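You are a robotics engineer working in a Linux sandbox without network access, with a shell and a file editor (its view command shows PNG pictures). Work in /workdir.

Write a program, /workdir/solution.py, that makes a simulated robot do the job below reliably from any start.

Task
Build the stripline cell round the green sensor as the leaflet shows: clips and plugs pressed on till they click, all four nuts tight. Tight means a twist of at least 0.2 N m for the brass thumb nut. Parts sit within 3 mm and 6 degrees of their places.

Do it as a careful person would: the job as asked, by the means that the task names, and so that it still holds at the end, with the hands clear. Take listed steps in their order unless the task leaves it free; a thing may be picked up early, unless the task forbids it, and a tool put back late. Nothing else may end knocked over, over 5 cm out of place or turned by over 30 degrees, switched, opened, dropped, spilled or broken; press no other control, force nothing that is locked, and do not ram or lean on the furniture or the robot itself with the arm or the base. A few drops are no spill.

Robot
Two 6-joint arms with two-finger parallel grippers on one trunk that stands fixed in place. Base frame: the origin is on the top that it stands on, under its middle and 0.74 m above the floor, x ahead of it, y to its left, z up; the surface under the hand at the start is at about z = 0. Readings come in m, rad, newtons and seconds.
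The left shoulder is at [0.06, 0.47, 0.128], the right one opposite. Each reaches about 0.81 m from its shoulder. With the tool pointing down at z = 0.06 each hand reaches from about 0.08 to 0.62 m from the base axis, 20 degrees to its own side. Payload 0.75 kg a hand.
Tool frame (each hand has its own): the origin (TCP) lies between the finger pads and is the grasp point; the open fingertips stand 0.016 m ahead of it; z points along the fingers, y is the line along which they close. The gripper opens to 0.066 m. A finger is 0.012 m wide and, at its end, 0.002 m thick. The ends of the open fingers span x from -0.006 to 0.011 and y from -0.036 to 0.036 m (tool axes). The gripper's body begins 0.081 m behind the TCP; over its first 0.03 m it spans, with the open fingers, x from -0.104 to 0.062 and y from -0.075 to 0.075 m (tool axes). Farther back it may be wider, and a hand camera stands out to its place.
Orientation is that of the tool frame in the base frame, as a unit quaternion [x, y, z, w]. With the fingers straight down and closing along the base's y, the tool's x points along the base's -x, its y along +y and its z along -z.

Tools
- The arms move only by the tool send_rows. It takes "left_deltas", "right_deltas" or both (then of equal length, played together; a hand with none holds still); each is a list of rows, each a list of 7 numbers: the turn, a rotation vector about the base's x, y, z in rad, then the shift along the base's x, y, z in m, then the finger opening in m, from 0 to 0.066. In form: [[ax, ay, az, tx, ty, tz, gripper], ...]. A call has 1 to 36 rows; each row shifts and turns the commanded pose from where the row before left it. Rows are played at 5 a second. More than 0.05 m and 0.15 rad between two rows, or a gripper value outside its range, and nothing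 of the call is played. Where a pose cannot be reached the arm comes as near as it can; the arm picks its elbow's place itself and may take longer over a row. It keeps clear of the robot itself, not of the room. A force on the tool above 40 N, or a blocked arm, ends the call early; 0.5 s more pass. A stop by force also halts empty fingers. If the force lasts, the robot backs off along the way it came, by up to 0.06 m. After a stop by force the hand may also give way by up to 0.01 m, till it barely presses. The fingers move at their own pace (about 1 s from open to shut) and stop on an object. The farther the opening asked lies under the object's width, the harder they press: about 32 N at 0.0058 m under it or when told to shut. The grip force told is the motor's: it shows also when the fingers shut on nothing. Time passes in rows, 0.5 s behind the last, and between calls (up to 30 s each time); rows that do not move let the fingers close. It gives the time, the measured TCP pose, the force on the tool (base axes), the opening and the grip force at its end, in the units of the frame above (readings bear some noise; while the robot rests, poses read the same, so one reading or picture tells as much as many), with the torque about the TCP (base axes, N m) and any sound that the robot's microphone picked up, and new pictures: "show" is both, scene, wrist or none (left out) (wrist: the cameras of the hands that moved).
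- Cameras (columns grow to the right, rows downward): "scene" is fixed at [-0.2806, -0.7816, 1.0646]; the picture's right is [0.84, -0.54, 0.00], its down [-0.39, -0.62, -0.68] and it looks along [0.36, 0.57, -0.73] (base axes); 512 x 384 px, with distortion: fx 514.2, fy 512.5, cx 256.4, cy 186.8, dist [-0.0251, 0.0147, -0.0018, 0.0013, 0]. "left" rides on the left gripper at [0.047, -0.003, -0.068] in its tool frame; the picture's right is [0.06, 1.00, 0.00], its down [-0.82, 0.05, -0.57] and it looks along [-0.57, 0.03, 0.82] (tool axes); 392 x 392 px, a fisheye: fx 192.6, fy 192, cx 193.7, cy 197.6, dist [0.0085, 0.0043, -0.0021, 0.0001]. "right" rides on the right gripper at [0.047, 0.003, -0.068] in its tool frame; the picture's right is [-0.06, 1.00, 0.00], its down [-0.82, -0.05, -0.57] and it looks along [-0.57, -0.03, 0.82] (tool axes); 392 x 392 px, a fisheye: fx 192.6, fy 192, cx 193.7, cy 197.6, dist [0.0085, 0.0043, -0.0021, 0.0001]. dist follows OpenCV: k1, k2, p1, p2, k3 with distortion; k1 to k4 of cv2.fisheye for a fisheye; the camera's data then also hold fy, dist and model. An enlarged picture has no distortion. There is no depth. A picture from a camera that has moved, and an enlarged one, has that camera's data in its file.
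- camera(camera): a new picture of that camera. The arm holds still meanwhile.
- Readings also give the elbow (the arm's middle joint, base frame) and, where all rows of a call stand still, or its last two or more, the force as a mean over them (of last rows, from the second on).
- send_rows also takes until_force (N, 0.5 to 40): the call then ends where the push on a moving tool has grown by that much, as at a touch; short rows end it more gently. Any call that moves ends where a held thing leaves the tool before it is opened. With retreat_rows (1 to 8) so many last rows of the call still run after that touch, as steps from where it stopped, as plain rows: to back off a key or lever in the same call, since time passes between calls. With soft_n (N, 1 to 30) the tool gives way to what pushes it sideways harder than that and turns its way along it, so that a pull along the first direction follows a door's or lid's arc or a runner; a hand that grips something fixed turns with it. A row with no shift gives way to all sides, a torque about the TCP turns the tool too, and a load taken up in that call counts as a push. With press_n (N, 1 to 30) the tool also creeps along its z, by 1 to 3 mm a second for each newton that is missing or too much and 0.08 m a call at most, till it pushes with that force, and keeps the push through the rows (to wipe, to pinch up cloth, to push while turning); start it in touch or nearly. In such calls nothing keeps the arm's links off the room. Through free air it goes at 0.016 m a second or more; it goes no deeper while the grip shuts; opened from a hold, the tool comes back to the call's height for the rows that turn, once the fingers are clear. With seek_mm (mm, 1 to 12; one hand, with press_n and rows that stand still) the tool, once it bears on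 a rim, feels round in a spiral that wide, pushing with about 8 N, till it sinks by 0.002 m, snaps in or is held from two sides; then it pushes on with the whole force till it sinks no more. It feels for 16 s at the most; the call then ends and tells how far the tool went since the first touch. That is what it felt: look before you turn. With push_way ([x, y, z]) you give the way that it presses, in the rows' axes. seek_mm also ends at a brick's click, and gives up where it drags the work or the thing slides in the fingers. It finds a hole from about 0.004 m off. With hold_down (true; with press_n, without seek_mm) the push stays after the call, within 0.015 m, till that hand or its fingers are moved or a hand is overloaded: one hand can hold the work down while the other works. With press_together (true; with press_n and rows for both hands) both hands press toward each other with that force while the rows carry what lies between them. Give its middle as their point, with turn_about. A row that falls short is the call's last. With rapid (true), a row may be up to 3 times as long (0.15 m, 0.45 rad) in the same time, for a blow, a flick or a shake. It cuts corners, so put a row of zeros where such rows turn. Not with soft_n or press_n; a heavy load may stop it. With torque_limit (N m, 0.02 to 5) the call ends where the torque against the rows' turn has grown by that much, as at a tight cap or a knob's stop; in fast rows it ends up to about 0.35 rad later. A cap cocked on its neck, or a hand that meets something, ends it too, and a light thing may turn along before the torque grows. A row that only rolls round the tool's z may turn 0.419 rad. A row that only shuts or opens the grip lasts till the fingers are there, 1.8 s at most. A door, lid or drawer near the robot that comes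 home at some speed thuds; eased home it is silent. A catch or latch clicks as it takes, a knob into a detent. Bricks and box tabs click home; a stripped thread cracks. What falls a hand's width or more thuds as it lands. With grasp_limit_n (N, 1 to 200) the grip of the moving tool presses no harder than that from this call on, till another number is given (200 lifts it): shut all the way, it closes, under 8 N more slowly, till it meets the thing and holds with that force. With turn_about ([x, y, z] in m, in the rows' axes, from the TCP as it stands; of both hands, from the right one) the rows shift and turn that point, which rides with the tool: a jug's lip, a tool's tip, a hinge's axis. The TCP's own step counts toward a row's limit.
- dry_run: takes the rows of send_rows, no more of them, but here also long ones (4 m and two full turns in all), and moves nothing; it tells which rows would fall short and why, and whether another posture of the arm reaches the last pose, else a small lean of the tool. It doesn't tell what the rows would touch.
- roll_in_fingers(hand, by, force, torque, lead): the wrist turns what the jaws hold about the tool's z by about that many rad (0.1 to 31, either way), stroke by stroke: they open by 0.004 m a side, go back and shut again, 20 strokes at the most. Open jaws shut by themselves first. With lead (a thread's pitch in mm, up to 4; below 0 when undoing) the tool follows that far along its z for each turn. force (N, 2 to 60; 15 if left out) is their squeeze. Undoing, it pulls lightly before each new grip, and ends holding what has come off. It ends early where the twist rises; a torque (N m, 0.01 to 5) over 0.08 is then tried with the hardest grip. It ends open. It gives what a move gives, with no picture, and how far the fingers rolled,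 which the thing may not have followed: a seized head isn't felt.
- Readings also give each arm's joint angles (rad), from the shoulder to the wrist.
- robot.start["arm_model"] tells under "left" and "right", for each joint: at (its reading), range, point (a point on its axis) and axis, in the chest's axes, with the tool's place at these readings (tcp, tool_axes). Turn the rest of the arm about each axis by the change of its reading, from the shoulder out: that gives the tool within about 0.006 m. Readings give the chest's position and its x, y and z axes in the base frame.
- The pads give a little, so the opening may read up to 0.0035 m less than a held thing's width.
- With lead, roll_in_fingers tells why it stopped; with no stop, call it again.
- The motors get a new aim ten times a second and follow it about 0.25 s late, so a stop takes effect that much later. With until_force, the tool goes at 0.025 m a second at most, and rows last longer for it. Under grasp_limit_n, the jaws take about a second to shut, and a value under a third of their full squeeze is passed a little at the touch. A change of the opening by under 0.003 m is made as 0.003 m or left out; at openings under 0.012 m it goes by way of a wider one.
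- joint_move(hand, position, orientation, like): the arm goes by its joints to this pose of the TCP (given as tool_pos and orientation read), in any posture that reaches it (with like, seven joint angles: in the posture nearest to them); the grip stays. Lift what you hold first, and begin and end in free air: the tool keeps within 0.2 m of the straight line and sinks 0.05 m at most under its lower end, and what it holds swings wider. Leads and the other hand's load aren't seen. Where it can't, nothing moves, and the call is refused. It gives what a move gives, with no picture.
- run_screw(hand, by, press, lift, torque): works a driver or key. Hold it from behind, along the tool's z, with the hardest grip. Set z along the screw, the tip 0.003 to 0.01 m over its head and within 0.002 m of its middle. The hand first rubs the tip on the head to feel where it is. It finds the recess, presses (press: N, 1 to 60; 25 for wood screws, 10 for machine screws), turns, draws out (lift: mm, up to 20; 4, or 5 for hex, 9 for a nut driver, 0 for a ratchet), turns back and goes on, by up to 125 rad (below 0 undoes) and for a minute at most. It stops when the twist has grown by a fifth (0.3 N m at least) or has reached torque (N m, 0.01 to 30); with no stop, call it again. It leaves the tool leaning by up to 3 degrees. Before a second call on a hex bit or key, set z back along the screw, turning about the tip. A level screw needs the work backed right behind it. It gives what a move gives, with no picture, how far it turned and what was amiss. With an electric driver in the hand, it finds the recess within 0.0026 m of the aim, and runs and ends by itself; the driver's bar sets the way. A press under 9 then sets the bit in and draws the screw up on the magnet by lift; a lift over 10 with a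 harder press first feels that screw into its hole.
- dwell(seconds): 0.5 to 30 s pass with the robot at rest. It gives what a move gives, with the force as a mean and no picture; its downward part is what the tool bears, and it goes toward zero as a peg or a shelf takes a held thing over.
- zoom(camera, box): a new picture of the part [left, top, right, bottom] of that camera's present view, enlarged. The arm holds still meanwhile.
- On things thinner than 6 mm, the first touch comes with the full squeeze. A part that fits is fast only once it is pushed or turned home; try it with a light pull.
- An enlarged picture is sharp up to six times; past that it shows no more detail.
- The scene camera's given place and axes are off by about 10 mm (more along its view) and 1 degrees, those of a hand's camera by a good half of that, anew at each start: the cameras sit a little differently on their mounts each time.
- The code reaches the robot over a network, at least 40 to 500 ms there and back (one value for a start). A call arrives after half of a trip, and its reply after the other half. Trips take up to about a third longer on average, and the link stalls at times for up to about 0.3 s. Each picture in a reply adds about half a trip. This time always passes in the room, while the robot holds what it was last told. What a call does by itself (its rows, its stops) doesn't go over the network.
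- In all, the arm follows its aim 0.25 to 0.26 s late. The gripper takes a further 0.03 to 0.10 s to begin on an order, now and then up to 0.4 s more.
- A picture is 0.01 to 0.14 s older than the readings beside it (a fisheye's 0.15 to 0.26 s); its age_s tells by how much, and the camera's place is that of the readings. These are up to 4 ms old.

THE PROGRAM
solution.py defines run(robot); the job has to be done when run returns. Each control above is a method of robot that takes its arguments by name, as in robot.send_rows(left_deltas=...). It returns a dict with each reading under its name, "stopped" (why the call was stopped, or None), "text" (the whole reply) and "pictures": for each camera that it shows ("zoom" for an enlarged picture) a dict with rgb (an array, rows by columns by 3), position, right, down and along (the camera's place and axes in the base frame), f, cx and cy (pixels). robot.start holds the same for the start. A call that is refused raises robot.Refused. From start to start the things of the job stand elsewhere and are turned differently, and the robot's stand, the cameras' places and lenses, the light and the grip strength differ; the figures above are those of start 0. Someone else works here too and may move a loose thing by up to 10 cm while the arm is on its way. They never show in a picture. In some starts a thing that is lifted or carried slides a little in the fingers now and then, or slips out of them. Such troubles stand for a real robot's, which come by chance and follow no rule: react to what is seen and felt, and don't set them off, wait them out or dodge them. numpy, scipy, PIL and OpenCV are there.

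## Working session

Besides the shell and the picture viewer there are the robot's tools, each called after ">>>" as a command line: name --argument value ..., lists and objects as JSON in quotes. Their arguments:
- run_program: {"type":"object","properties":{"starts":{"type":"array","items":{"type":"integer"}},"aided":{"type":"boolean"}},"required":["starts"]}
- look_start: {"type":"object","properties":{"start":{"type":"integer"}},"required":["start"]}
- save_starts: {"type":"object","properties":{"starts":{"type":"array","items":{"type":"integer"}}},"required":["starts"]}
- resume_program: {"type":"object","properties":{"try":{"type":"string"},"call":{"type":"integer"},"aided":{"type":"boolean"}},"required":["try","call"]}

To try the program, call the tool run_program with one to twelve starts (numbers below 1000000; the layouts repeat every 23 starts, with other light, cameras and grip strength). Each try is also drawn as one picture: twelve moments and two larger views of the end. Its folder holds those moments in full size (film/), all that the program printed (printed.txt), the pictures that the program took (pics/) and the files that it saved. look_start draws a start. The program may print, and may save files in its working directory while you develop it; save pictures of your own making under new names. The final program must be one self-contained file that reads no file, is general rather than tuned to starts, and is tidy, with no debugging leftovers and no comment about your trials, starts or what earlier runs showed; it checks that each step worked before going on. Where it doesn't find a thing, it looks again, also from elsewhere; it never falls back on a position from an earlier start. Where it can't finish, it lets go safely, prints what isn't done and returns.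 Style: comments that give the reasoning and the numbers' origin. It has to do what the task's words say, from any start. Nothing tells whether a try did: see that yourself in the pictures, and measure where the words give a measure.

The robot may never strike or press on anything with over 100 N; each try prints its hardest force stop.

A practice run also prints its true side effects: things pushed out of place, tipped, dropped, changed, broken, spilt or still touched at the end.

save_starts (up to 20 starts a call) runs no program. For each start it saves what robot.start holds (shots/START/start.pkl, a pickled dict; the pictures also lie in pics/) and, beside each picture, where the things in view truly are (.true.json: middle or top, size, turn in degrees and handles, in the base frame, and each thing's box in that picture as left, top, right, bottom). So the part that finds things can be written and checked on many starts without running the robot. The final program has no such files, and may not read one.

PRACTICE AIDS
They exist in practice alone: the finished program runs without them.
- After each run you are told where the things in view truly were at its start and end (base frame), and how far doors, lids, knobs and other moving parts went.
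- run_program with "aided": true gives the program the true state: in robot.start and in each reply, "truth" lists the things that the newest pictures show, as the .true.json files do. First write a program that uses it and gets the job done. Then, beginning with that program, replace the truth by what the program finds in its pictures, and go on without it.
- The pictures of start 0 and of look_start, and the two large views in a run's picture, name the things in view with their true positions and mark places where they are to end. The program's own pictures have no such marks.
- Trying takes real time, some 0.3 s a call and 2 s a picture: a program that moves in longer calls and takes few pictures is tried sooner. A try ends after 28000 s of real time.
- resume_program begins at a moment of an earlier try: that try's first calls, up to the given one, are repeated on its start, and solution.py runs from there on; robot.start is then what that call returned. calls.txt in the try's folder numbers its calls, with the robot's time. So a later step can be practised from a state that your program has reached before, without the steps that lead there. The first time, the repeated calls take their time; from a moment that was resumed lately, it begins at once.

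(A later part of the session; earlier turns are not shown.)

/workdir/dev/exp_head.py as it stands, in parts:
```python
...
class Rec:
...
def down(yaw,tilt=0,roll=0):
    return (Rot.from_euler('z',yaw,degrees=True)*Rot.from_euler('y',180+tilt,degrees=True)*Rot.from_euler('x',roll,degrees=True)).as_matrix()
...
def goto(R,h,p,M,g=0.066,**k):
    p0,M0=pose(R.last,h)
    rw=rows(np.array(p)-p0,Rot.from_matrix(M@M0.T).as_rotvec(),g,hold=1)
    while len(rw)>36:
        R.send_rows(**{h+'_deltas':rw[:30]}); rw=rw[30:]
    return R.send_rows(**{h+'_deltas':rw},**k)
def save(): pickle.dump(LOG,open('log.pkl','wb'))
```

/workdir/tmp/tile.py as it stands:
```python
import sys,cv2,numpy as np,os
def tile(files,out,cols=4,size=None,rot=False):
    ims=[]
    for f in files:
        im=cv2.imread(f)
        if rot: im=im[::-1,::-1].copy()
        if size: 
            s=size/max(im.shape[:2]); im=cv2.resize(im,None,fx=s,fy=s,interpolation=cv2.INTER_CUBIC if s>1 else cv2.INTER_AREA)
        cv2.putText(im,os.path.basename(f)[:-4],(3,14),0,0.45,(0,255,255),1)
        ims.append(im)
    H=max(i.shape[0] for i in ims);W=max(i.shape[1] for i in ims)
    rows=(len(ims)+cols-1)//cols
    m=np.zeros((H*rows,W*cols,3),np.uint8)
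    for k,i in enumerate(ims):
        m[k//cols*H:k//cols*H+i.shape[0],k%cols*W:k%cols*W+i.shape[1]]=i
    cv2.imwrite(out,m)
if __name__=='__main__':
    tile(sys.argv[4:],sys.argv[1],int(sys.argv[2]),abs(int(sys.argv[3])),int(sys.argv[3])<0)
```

```bash
cd /workdir; d=$(ls -d runs/* | tail -1); ls $d; cat $d/printed.txt
```

```text
calls.txt
film
film.png
log.pkl
pics
printed.txt
solution.py
t: 1.6
left_tool_pos: [0.2487, 0.0999, 0.1609]
left_orientation: [0.001, 1.0, 0.002, -0.002]
left_wrist_force: [3.5, -9.1, 0.7]
left_wrist_torque: [0.1, -0.02, 0.11]
left_gripper_width: 0.066
left_grip_force: 0.0
left_joint angles: [1.098, 0.209, 0.0, 1.524, 0.002, 1.414, 1.094]
left_elbow: [0.1151, 0.3629, 0.4089]
right_tool_pos: [0.3198, -0.27, 0.2913]
right_orientation: [-0.001, 1.0, -0.006, -0.007]
right_wrist_force: [0.8, -1.3, 0.4]
right_wrist_torque: [0.03, 0.04, 0.05]
right_gripper_width: 0.066
right_grip_force: 0.0
right_joint angles: [0.656, -0.073, 0.0, 1.445, -0.002, 1.789, 0.654]
right_elbow: [0.0901, -0.4468, 0.4321]
left joints allow a turn about the tool's z of: [4.014, -1.92]
chest position: [-0.0001, -0.0002, 0.128]
chest axes: [[1.0, 0.0, 0.0], [0.0, 1.0, 0.0], [0.0, 0.0, 1.0]]
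goto [0.2487 0.0999 0.1609] [ 0.23  0.23 -0.11] [3.5, -9.1, 0.7] 1.6 1.0 None
zero [0.2487 0.1    0.1609] [ 0.23  0.23 -0.11] [4.0, -9.9, 1.4] 2.4 0.46 None
zero [0.2487 0.1001 0.1609] [ 0.23  0.23 -0.11] [2.6, -8.0, 1.1] 3.1 0.44 None
zero [0.2487 0.1002 0.1609] [ 0.23  0.23 -0.11] [4.1, -9.4, 0.7] 3.9 0.5 None
ax0 1 [0.2489 0.1004 0.161 ] [ 0.23  0.23 -0.23] [1.6, -4.6, -0.4] 4.7 0.49 None
ax0 1 [0.2502 0.1009 0.161 ] [ 0.23  0.23 -0.23] [1.5, -4.5, 1.1] 5.5 0.5 None
ax0 1 [0.2507 0.1013 0.1611] [ 0.23  0.23 -0.11] [1.8, -6.2, 1.2] 6.3 0.68 None
ax0 1 [0.252  0.1021 0.1613] [ 0.23  0.23 -0.11] [1.6, -3.3, -0.2] 7.1 0.48 None
ax0 1 [0.2527 0.1025 0.1612] [ 0.23  0.23 -0.23] [-0.6, -0.3, -1.5] 7.8 0.53 None
ax0 1 [0.253  0.1026 0.1613] [ 0.23  0.23 -0.23] [-0.5, -0.3, -2.0] 8.6 0.55 None
ax0 1 [0.2532 0.1028 0.1614] [ 0.23  0.23 -0.23] [-2.2, 3.9, -4.0] 9.4 0.52 None
ax0 -1 [0.2535 0.1028 0.1616] [ 0.23  0.23 -0.23] [-0.7, 1.8, -0.4] 10.2 0.48 None
ax0 -1 [0.2536 0.1027 0.1617] [ 0.11  0.23 -0.23] [-0.5, 0.0, -2.3] 11.0 0.47 None
ax0 -1 [0.2536 0.1025 0.1617] [ 0.11  0.23 -0.23] [0.6, -2.7, 0.4] 11.8 0.76 None
ax0 -1 [0.2537 0.1024 0.1617] [ 0.11  0.23 -0.23] [3.0, -5.3, 0.4] 12.5 0.44 None
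ax0 -1 [0.2536 0.1025 0.1617] [ 0.11  0.23 -0.23] [2.6, -4.4, 0.6] 13.3 0.45 None
ax0 -1 [0.2535 0.1023 0.1617] [ 0.    0.11 -0.11] [3.4, -5.7, 1.9] 14.1 0.47 None
ax0 -1 [0.2524 0.1016 0.1617] [ 0.    0.11 -0.11] [4.8, -7.1, 1.5] 14.9 0.48 None
ax1 1 [0.2514 0.1033 0.1599] [ 0.34  0.34 -0.11] [4.7, -8.0, 0.8] 15.7 0.53 None
ax1 1 [0.2512 0.1037 0.1601] [ 0.34  0.34 -0.11] [5.8, -9.1, 1.6] 16.5 0.5 None
ax1 1 [0.2506 0.1049 0.1602] [ 0.34  0.34 -0.11] [3.7, -6.9, 0.9] 17.2 0.7 None
ax1 1 [0.2501 0.1056 0.1603] [ 0.34  0.34 -0.11] [5.1, -8.4, 1.6] 18.0 0.49 None
ax1 1 [0.2499 0.1058 0.1605] [ 0.34  0.34 -0.11] [4.9, -9.2, 0.9] 18.8 0.52 None
ax1 1 [0.2494 0.107  0.16  ] [ 0.34  0.34 -0.11] [4.0, -9.0, 2.0] 19.6 0.51 None
ax1 1 [0.249  0.1077 0.1606] [ 0.23  0.23 -0.11] [3.4, -9.6, 1.5] 20.4 0.51 None
ax1 -1 [0.249  0.1078 0.1606] [ 0.23  0.34 -0.11] [2.3, -4.5, 0.3] 21.1 0.54 None
ax1 -1 [0.2491 0.1078 0.1606] [ 0.23  0.23 -0.11] [0.6, -0.8, -1.8] 21.9 0.5 None
ax1 -1 [0.2491 0.1078 0.1607] [ 0.23  0.23 -0.11] [-0.8, 1.9, -2.2] 22.7 0.69 None
ax1 -1 [0.2492 0.1077 0.1611] [ 0.23  0.23 -0.11] [-1.5, 5.1, -3.9] 23.5 0.46 None
ax1 -1 [0.2495 0.1069 0.1629] [ 0.    0.23 -0.11] [-2.6, 6.6, -3.0] 24.3 0.46 None
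ax1 -1 [0.2495 0.1067 0.163 ] [ 0.    0.23 -0.11] [-2.2, 6.2, -2.5] 25.1 0.52 None
ax1 -1 [0.2493 0.1057 0.1644] [-0.23  0.11 -0.11] [-2.8, 8.0, -3.1] 26.1 0.64 None
ax2 1 [0.2496 0.1048 0.1645] [-0.23  0.11 -0.11] [-3.5, 7.7, -3.5] 26.9 0.48 None
ax2 1 [0.2494 0.1052 0.1646] [-0.11  0.11 -0.11] [-3.1, 7.6, -2.7] 27.7 0.47 None
ax2 1 [0.2496 0.1054 0.1658] [-0.11  0.11 -0.11] [-2.2, 6.1, -3.6] 28.4 0.82 None
ax2 1 [0.2495 0.105  0.1665] [-0.11  0.11 -0.11] [-3.1, 6.2, -2.6] 29.2 0.51 None
ax2 1 [0.2493 0.1053 0.1668] [ 0.    0.23 -0.11] [-2.1, 5.9, -2.8] 30.0 0.53 None
ax2 1 [0.2497 0.1047 0.1687] [ 0.    0.23 -0.11] [-2.7, 6.2, -3.5] 30.8 0.5 None
ax2 1 [0.2495 0.1049 0.1691] [ 0.11  0.23 -0.11] [-2.5, 6.5, -3.4] 31.6 0.49 None
ax2 -1 [0.2495 0.1048 0.1692] [ 0.    0.23 -0.11] [-2.3, 4.9, -1.9] 32.4 0.48 None
ax2 -1 [0.2495 0.1045 0.1695] [ 0.    0.11 -0.11] [-1.7, 4.8, -0.5] 33.1 0.44 None
ax2 -1 [0.2498 0.1038 0.1695] [-0.23  0.   -0.11] [-0.9, 3.2, 0.4] 33.9 0.66 None
ax2 -1 [0.2502 0.1033 0.1695] [-0.46  0.   -0.11] [-0.3, 0.7, 1.0] 34.7 0.53 None
ax2 -1 [0.2505 0.1023 0.1691] [-0.57 -0.23 -0.11] [1.4, -3.2, 2.9] 35.5 0.55 None
ax2 -1 [0.2505 0.102  0.1684] [-0.8  -0.23 -0.11] [1.2, -2.1, 2.0] 36.3 0.51 None
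ax2 -1 [0.2507 0.1021 0.1677] [-0.8  -0.23 -0.11] [2.3, -3.1, 1.9] 37.1 0.51 None
goto [0.2973 0.1507 0.0998] [-0.11  0.11  0.11] [-1.6, 1.3, 2.2] 38.6 1.08 None
goto [0.2977 0.1509 0.0985] [0.11 0.23 0.11] [-3.3, 3.8, -0.3] 39.6 0.92 None
goto [0.2988 0.1506 0.0987] [0.23 0.34 0.11] [-6.3, 6.1, -1.7] 40.6 0.65 None
goto [0.3008 0.151  0.099 ] [ 0.46 -0.11 -0.46] [-2.3, 3.1, -1.7] 41.6 0.6 None
goto [0.3013 0.1502 0.0989] [ 0.23 -0.23 -0.34] [-3.8, 3.7, -0.9] 42.6 0.6 None
0.7544419765472412 dict_keys(['stopped', 'text', 'taken', 'pictures', 'wall']) taken
0.6315791606903076 dict_keys(['stopped', 'text', '3.47 times; it has an f, cx and cy of its own', 'pictures', 'wall'])
0.6272261142730713
{'stopped': None, 'text': 'left hand would fall short: row 1 (row 1: the arm is stretched; short by 0.244 m and 0.0 rad; no clear posture reaches the last pose from here)', 'left hand would fall short': 'row 1 (row 1: the arm is stretched; short by 0.244 m and 0.0 rad; no clear posture reaches the last pose from here)', 'pictures': {}, 'wall': 0.15766382217407227}
```

```bash
cd /workdir; cat > dev/e2.py <<'E'
def run(robot):
    R=Rec(robot)
    rng=np.random.default_rng(0)
    def park(h):
        s=1 if h=='left' else -1
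        goto(R,h,[0.3,0.42*s,0.28],down(0))
    park('right')
    for h in ('left','right'):
        s=1 if h=='left' else -1
        goto(R,h,[0.27,0.1*s,0.2],down(0))
        R.camera(camera=h); 
        for i in range(22):
            p=np.array([rng.uniform(0.2,0.36),s*rng.uniform(0.03,0.2),rng.uniform(0.135,0.2)])
            # aim roughly at the plate
            yaw=rng.uniform(-100,100) if i%2 else rng.uniform(-30,30)
            M=Rot.from_euler('x',-s*rng.uniform(0,25),degrees=True).as_matrix()@down(yaw,rng.uniform(-5,25))
            goto(R,h,p,M); R.dwell(seconds=0.5)
            R.camera(camera=h)
        if h=='left':
            goto(R,h,[0.2,0.1,0.2],down(0))
            goto(R,h,[0.19,0.07,0.07],down(-10,-25)); R.dwell(seconds=0.5); R.camera(camera=h)
            for y in (60,125,190):
                for x in (70,135,200,265): R.zoom(camera=h,box=[x,y,x+65,y+65])
            goto(R,h,[0.2,0.1,0.2],down(0))
        park(h)
    save()
E
cat dev/exp_head.py dev/e2.py > solution.py
```

```text
(no output)
```

>>> run_program --starts '[1]'

```text
start 1: the program ran to its end; ended at 185 s after 156 calls; force stops 0; side effects: none; picture: runs/005_start1/film.png
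truly, at the start (base frame, m): pillar middle [0.386, 0.239, 0.044], turned 175.0 degrees; pillar middle [0.382, 0.187, 0.044], turned 175.0 degrees; pillar middle [0.334, 0.243, 0.044], turned 175.0 degrees; pillar middle [0.33, 0.191, 0.044], turned 175.0 degrees; white insulator middle [0.521, 0.109, 0.017], turned 115.0 degrees; white insulator middle [0.342, 0.344, 0.017], turned 37.0 degrees; green sensor middle [0.067, -0.294, 0.009], turned -16.0 degrees; copper strip middle [0.457, 0.115, 0.013], turned -90.0 degrees; cell roof middle [0.469, -0.118, 0.026], turned -87.0 degrees; brass thumb nut middle [0.412, -0.262, 0.009], turned -84.0 degrees; brass thumb nut middle [0.347, -0.357, 0.009], turned -26.0 degrees; brass thumb nut middle [0.227, -0.226, 0.017], turned 180.0 degrees; brass thumb nut middle [0.479, -0.298, 0.009], turned -114.0 degrees; contact clip middle [0.255, 0.304, 0.008], turned 100.0 degrees; contact clip middle [0.167, 0.324, 0.008], turned 15.0 degrees; blue attenuator middle [0.252, -0.276, 0.033], turned 53.0 degrees
truly, at the end (base frame, m): pillar middle [0.386, 0.239, 0.044], turned 175.0 degrees; pillar middle [0.382, 0.187, 0.044], turned 175.0 degrees; pillar middle [0.334, 0.243, 0.044], turned 175.0 degrees; pillar middle [0.33, 0.191, 0.044], turned 175.0 degrees; white insulator middle [0.521, 0.109, 0.017], turned 115.0 degrees; white insulator middle [0.342, 0.344, 0.017], turned 37.0 degrees; green sensor middle [0.067, -0.294, 0.009], turned -16.0 degrees; copper strip middle [0.457, 0.115, 0.013], turned -90.0 degrees; cell roof middle [0.469, -0.118, 0.026], turned -87.0 degrees; brass thumb nut middle [0.412, -0.262, 0.009], turned -84.0 degrees; brass thumb nut middle [0.347, -0.357, 0.009], turned -26.0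 degrees; brass thumb nut middle [0.227, -0.226, 0.017], turned 180.0 degrees; brass thumb nut middle [0.479, -0.298, 0.009], turned -114.0 degrees; contact clip middle [0.255, 0.304, 0.008], turned 100.0 degrees; contact clip middle [0.167, 0.324, 0.008], turned 15.0 degrees; blue attenuator middle [0.252, -0.276, 0.033], turned 53.0 degrees
```

```bash
cd /workdir; d=$(ls -d runs/* | tail -1); cat $d/printed.txt; python3 tmp/tile.py tmp/a.png 4 -392 $(ls $d/pics/*zoom*.png | tac); python3 tmp/tile.py tmp/b.png 6 320 $(ls $d/pics/*left*.png | head -25 | tail -24)
```

```text
(no output)
```

View /workdir/tmp/a.png

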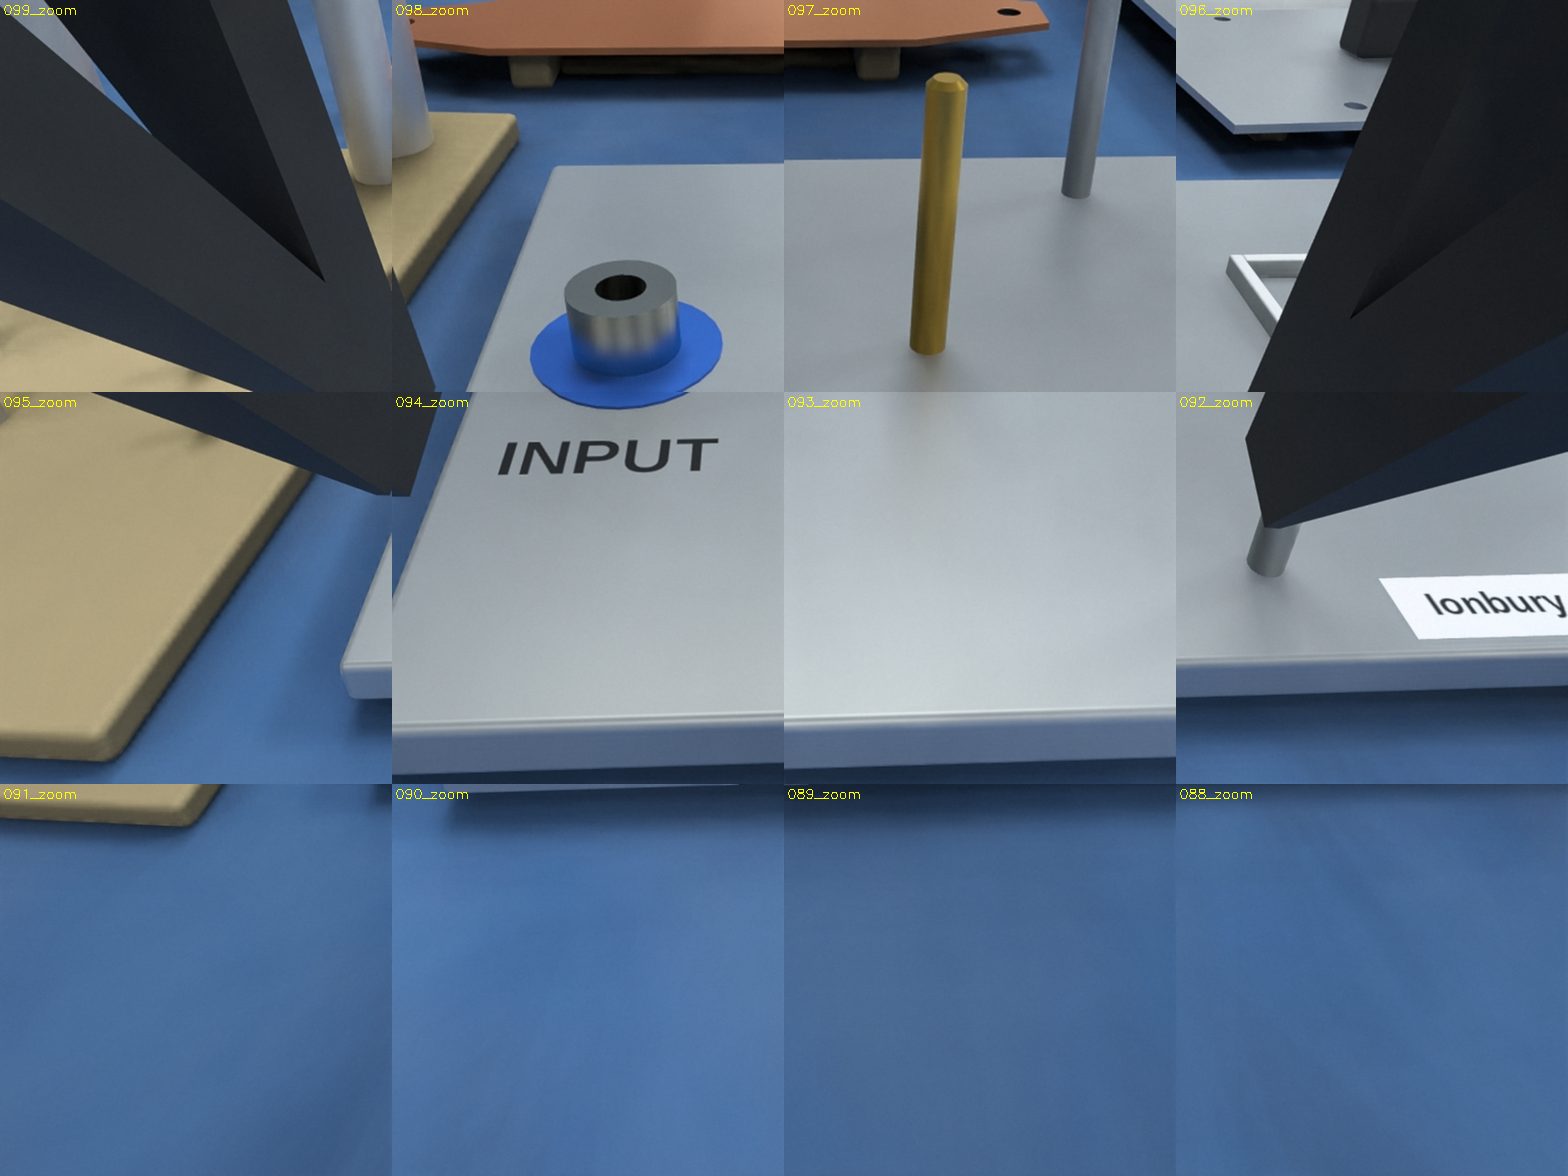

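View /workdir/tmp/b.png

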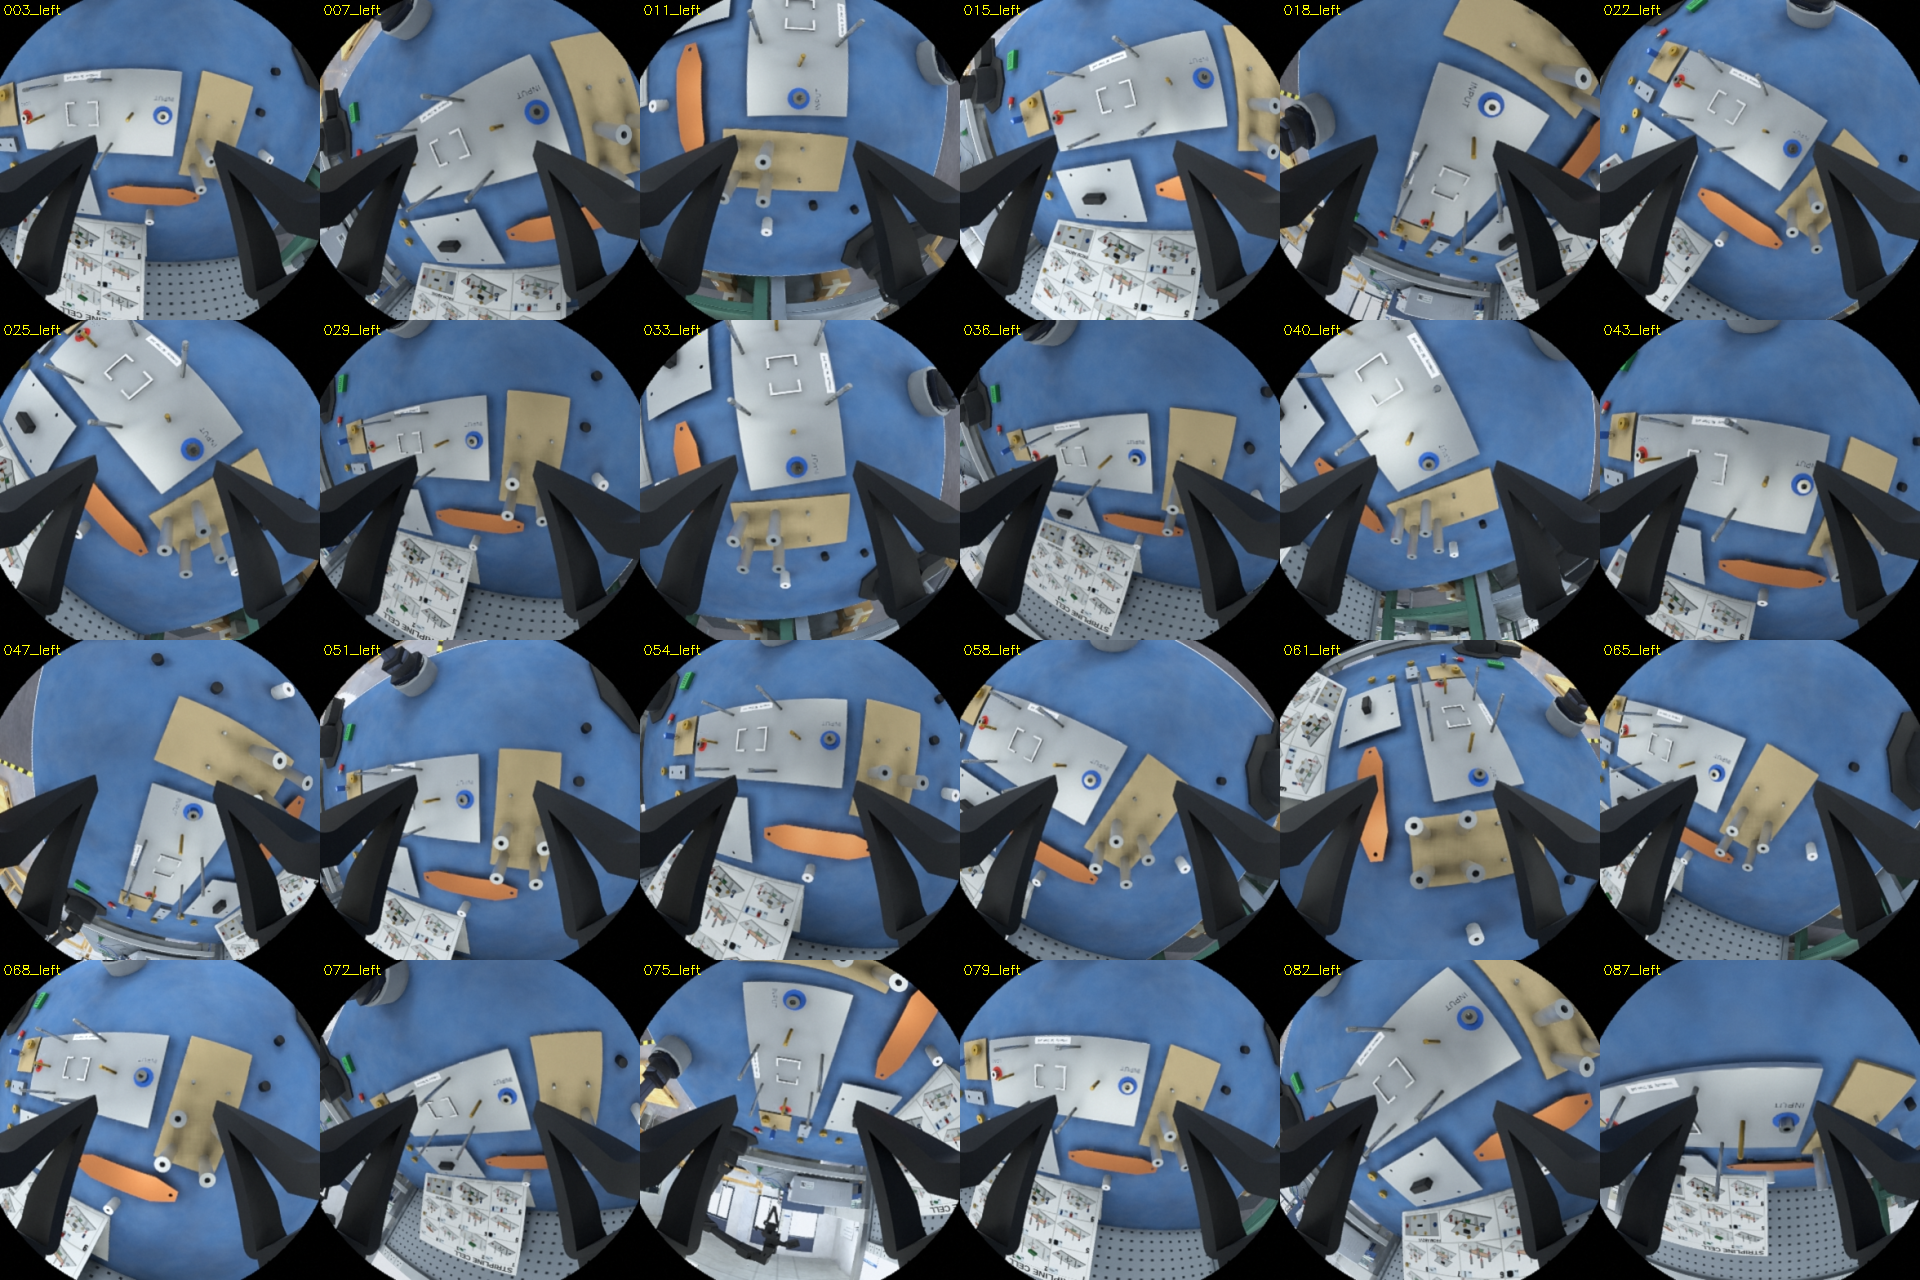

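```bash
cd /workdir; cat > dev/cam0.py <<'E'
import numpy as np, cv2, pickle
from scipy.spatial.transform import Rotation as Rot
np.set_printoptions(precision=4,suppress=True,linewidth=160)
class Cam:
    def __init__(s,p):
        s.rgb=p['rgb']; s.o=np.array(p['position'],float)
        R=np.array([p['right'],p['down'],p['along']],float).T
        u,_,vt=np.linalg.svd(R); s.R=u@vt
        s.f=np.array([p['f'],p.get('fy',p['f'])]); s.c=np.array([p['cx'],p['cy']])
        s.model=p.get('model'); s.d=p.get('dist')
    def pc(s,q):
        if s.model=='fisheye':
            r=np.hypot(q[...,0],q[...,1])+1e-12; t=np.arctan2(r,q[...,2]); t2=t*t; k=s.d
            td=t*(1+t2*(k[0]+t2*(k[1]+t2*(k[2]+t2*k[3]))))
            return q[...,:2]*(td/r)[...,None]*s.f+s.c
        x=q[...,:2]/np.maximum(q[...,2:],1e-6)
        if s.model=='radial':
            k1,k2,p1,p2,k3=s.d; r2=(x**2).sum(-1); a,b=x[...,0],x[...,1]; g=1+r2*(k1+r2*(k2+r2*k3))
            x=np.stack([a*g+2*p1*a*b+p2*(r2+2*a*a),b*g+p1*(r2+2*b*b)+2*p2*a*b],-1)
        return x*s.f+s.c
    def px(s,P): return s.pc((np.asarray(P)-s.o)@s.R)
    def ray(s,uv):
        x=(np.asarray(uv,float)-s.c)/s.f
        if s.model=='fisheye':
            td=np.linalg.norm(x,axis=-1)+1e-12; t=td.copy(); k=s.d
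            for _ in range(6): t2=t*t; t=td/(1+t2*(k[0]+t2*(k[1]+t2*(k[2]+t2*k[3]))))
            d=np.concatenate([x*(np.sin(t)/td)[...,None],np.cos(t)[...,None]],-1)
        else:
            d=np.concatenate([x,np.ones_like(x[...,:1])],-1); d/=np.linalg.norm(d,axis=-1,keepdims=True)
        return d@s.R.T
    def plane(s,uv,z):
        d=s.ray(uv); return s.o+d*((z-s.o[2])/d[...,2])[...,None]
    def ortho(s,x0,x1,y0,y1,z,res):
        xs=np.arange(x1,x0,-res); ys=np.arange(y1,y0,-res)
        X,Y=np.meshgrid(xs,ys,indexing='ij'); uv=s.px(np.stack([X,Y,X*0+z],-1)).astype(np.float32)
        return cv2.remap(s.rgb,uv[...,0],uv[...,1],cv2.INTER_CUBIC)
def views(path):
    L=pickle.load(open(path,'rb')); out=[]; last=None
    for n,k,r in L:
        if 'left_tool_pos' in r: last=r
        if n in('camera','zoom'):
            for c,p in r['pictures'].items(): out.append((k['camera'],n,p,last))
    return out
E
cat > tmp/o.py <<'E'
import sys; sys.path.insert(0,'dev')
from cam0 import *
V=views('runs/005_start1/log.pkl')
ims=[]
for i in (0,35):
    c=Cam(V[i][2]); print(V[i][0])
    im=c.ortho(0.15,0.42,-0.22,0.2,0.008,0.0005).copy()
    for x in np.arange(0.16,0.42,0.02):
        v=int((0.42-x)/0.0005); cv2.line(im,(0,v),(10,v),(255,255,0)); cv2.putText(im,f'{x:.2f}',(12,v+4),0,0.4,(255,255,0))
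    for y in np.arange(-0.2,0.2,0.02):
        u=int((0.2-y)/0.0005); cv2.line(im,(u,0),(u,10),(255,255,0)); cv2.putText(im,f'{y*100:.0f}',(u-8,22),0,0.4,(255,255,0))
    ims.append(im)
cv2.imwrite('tmp/a.png',np.hstack(ims)[:,:,::-1])
E
python3 tmp/o.py
```

```text
left
left
```

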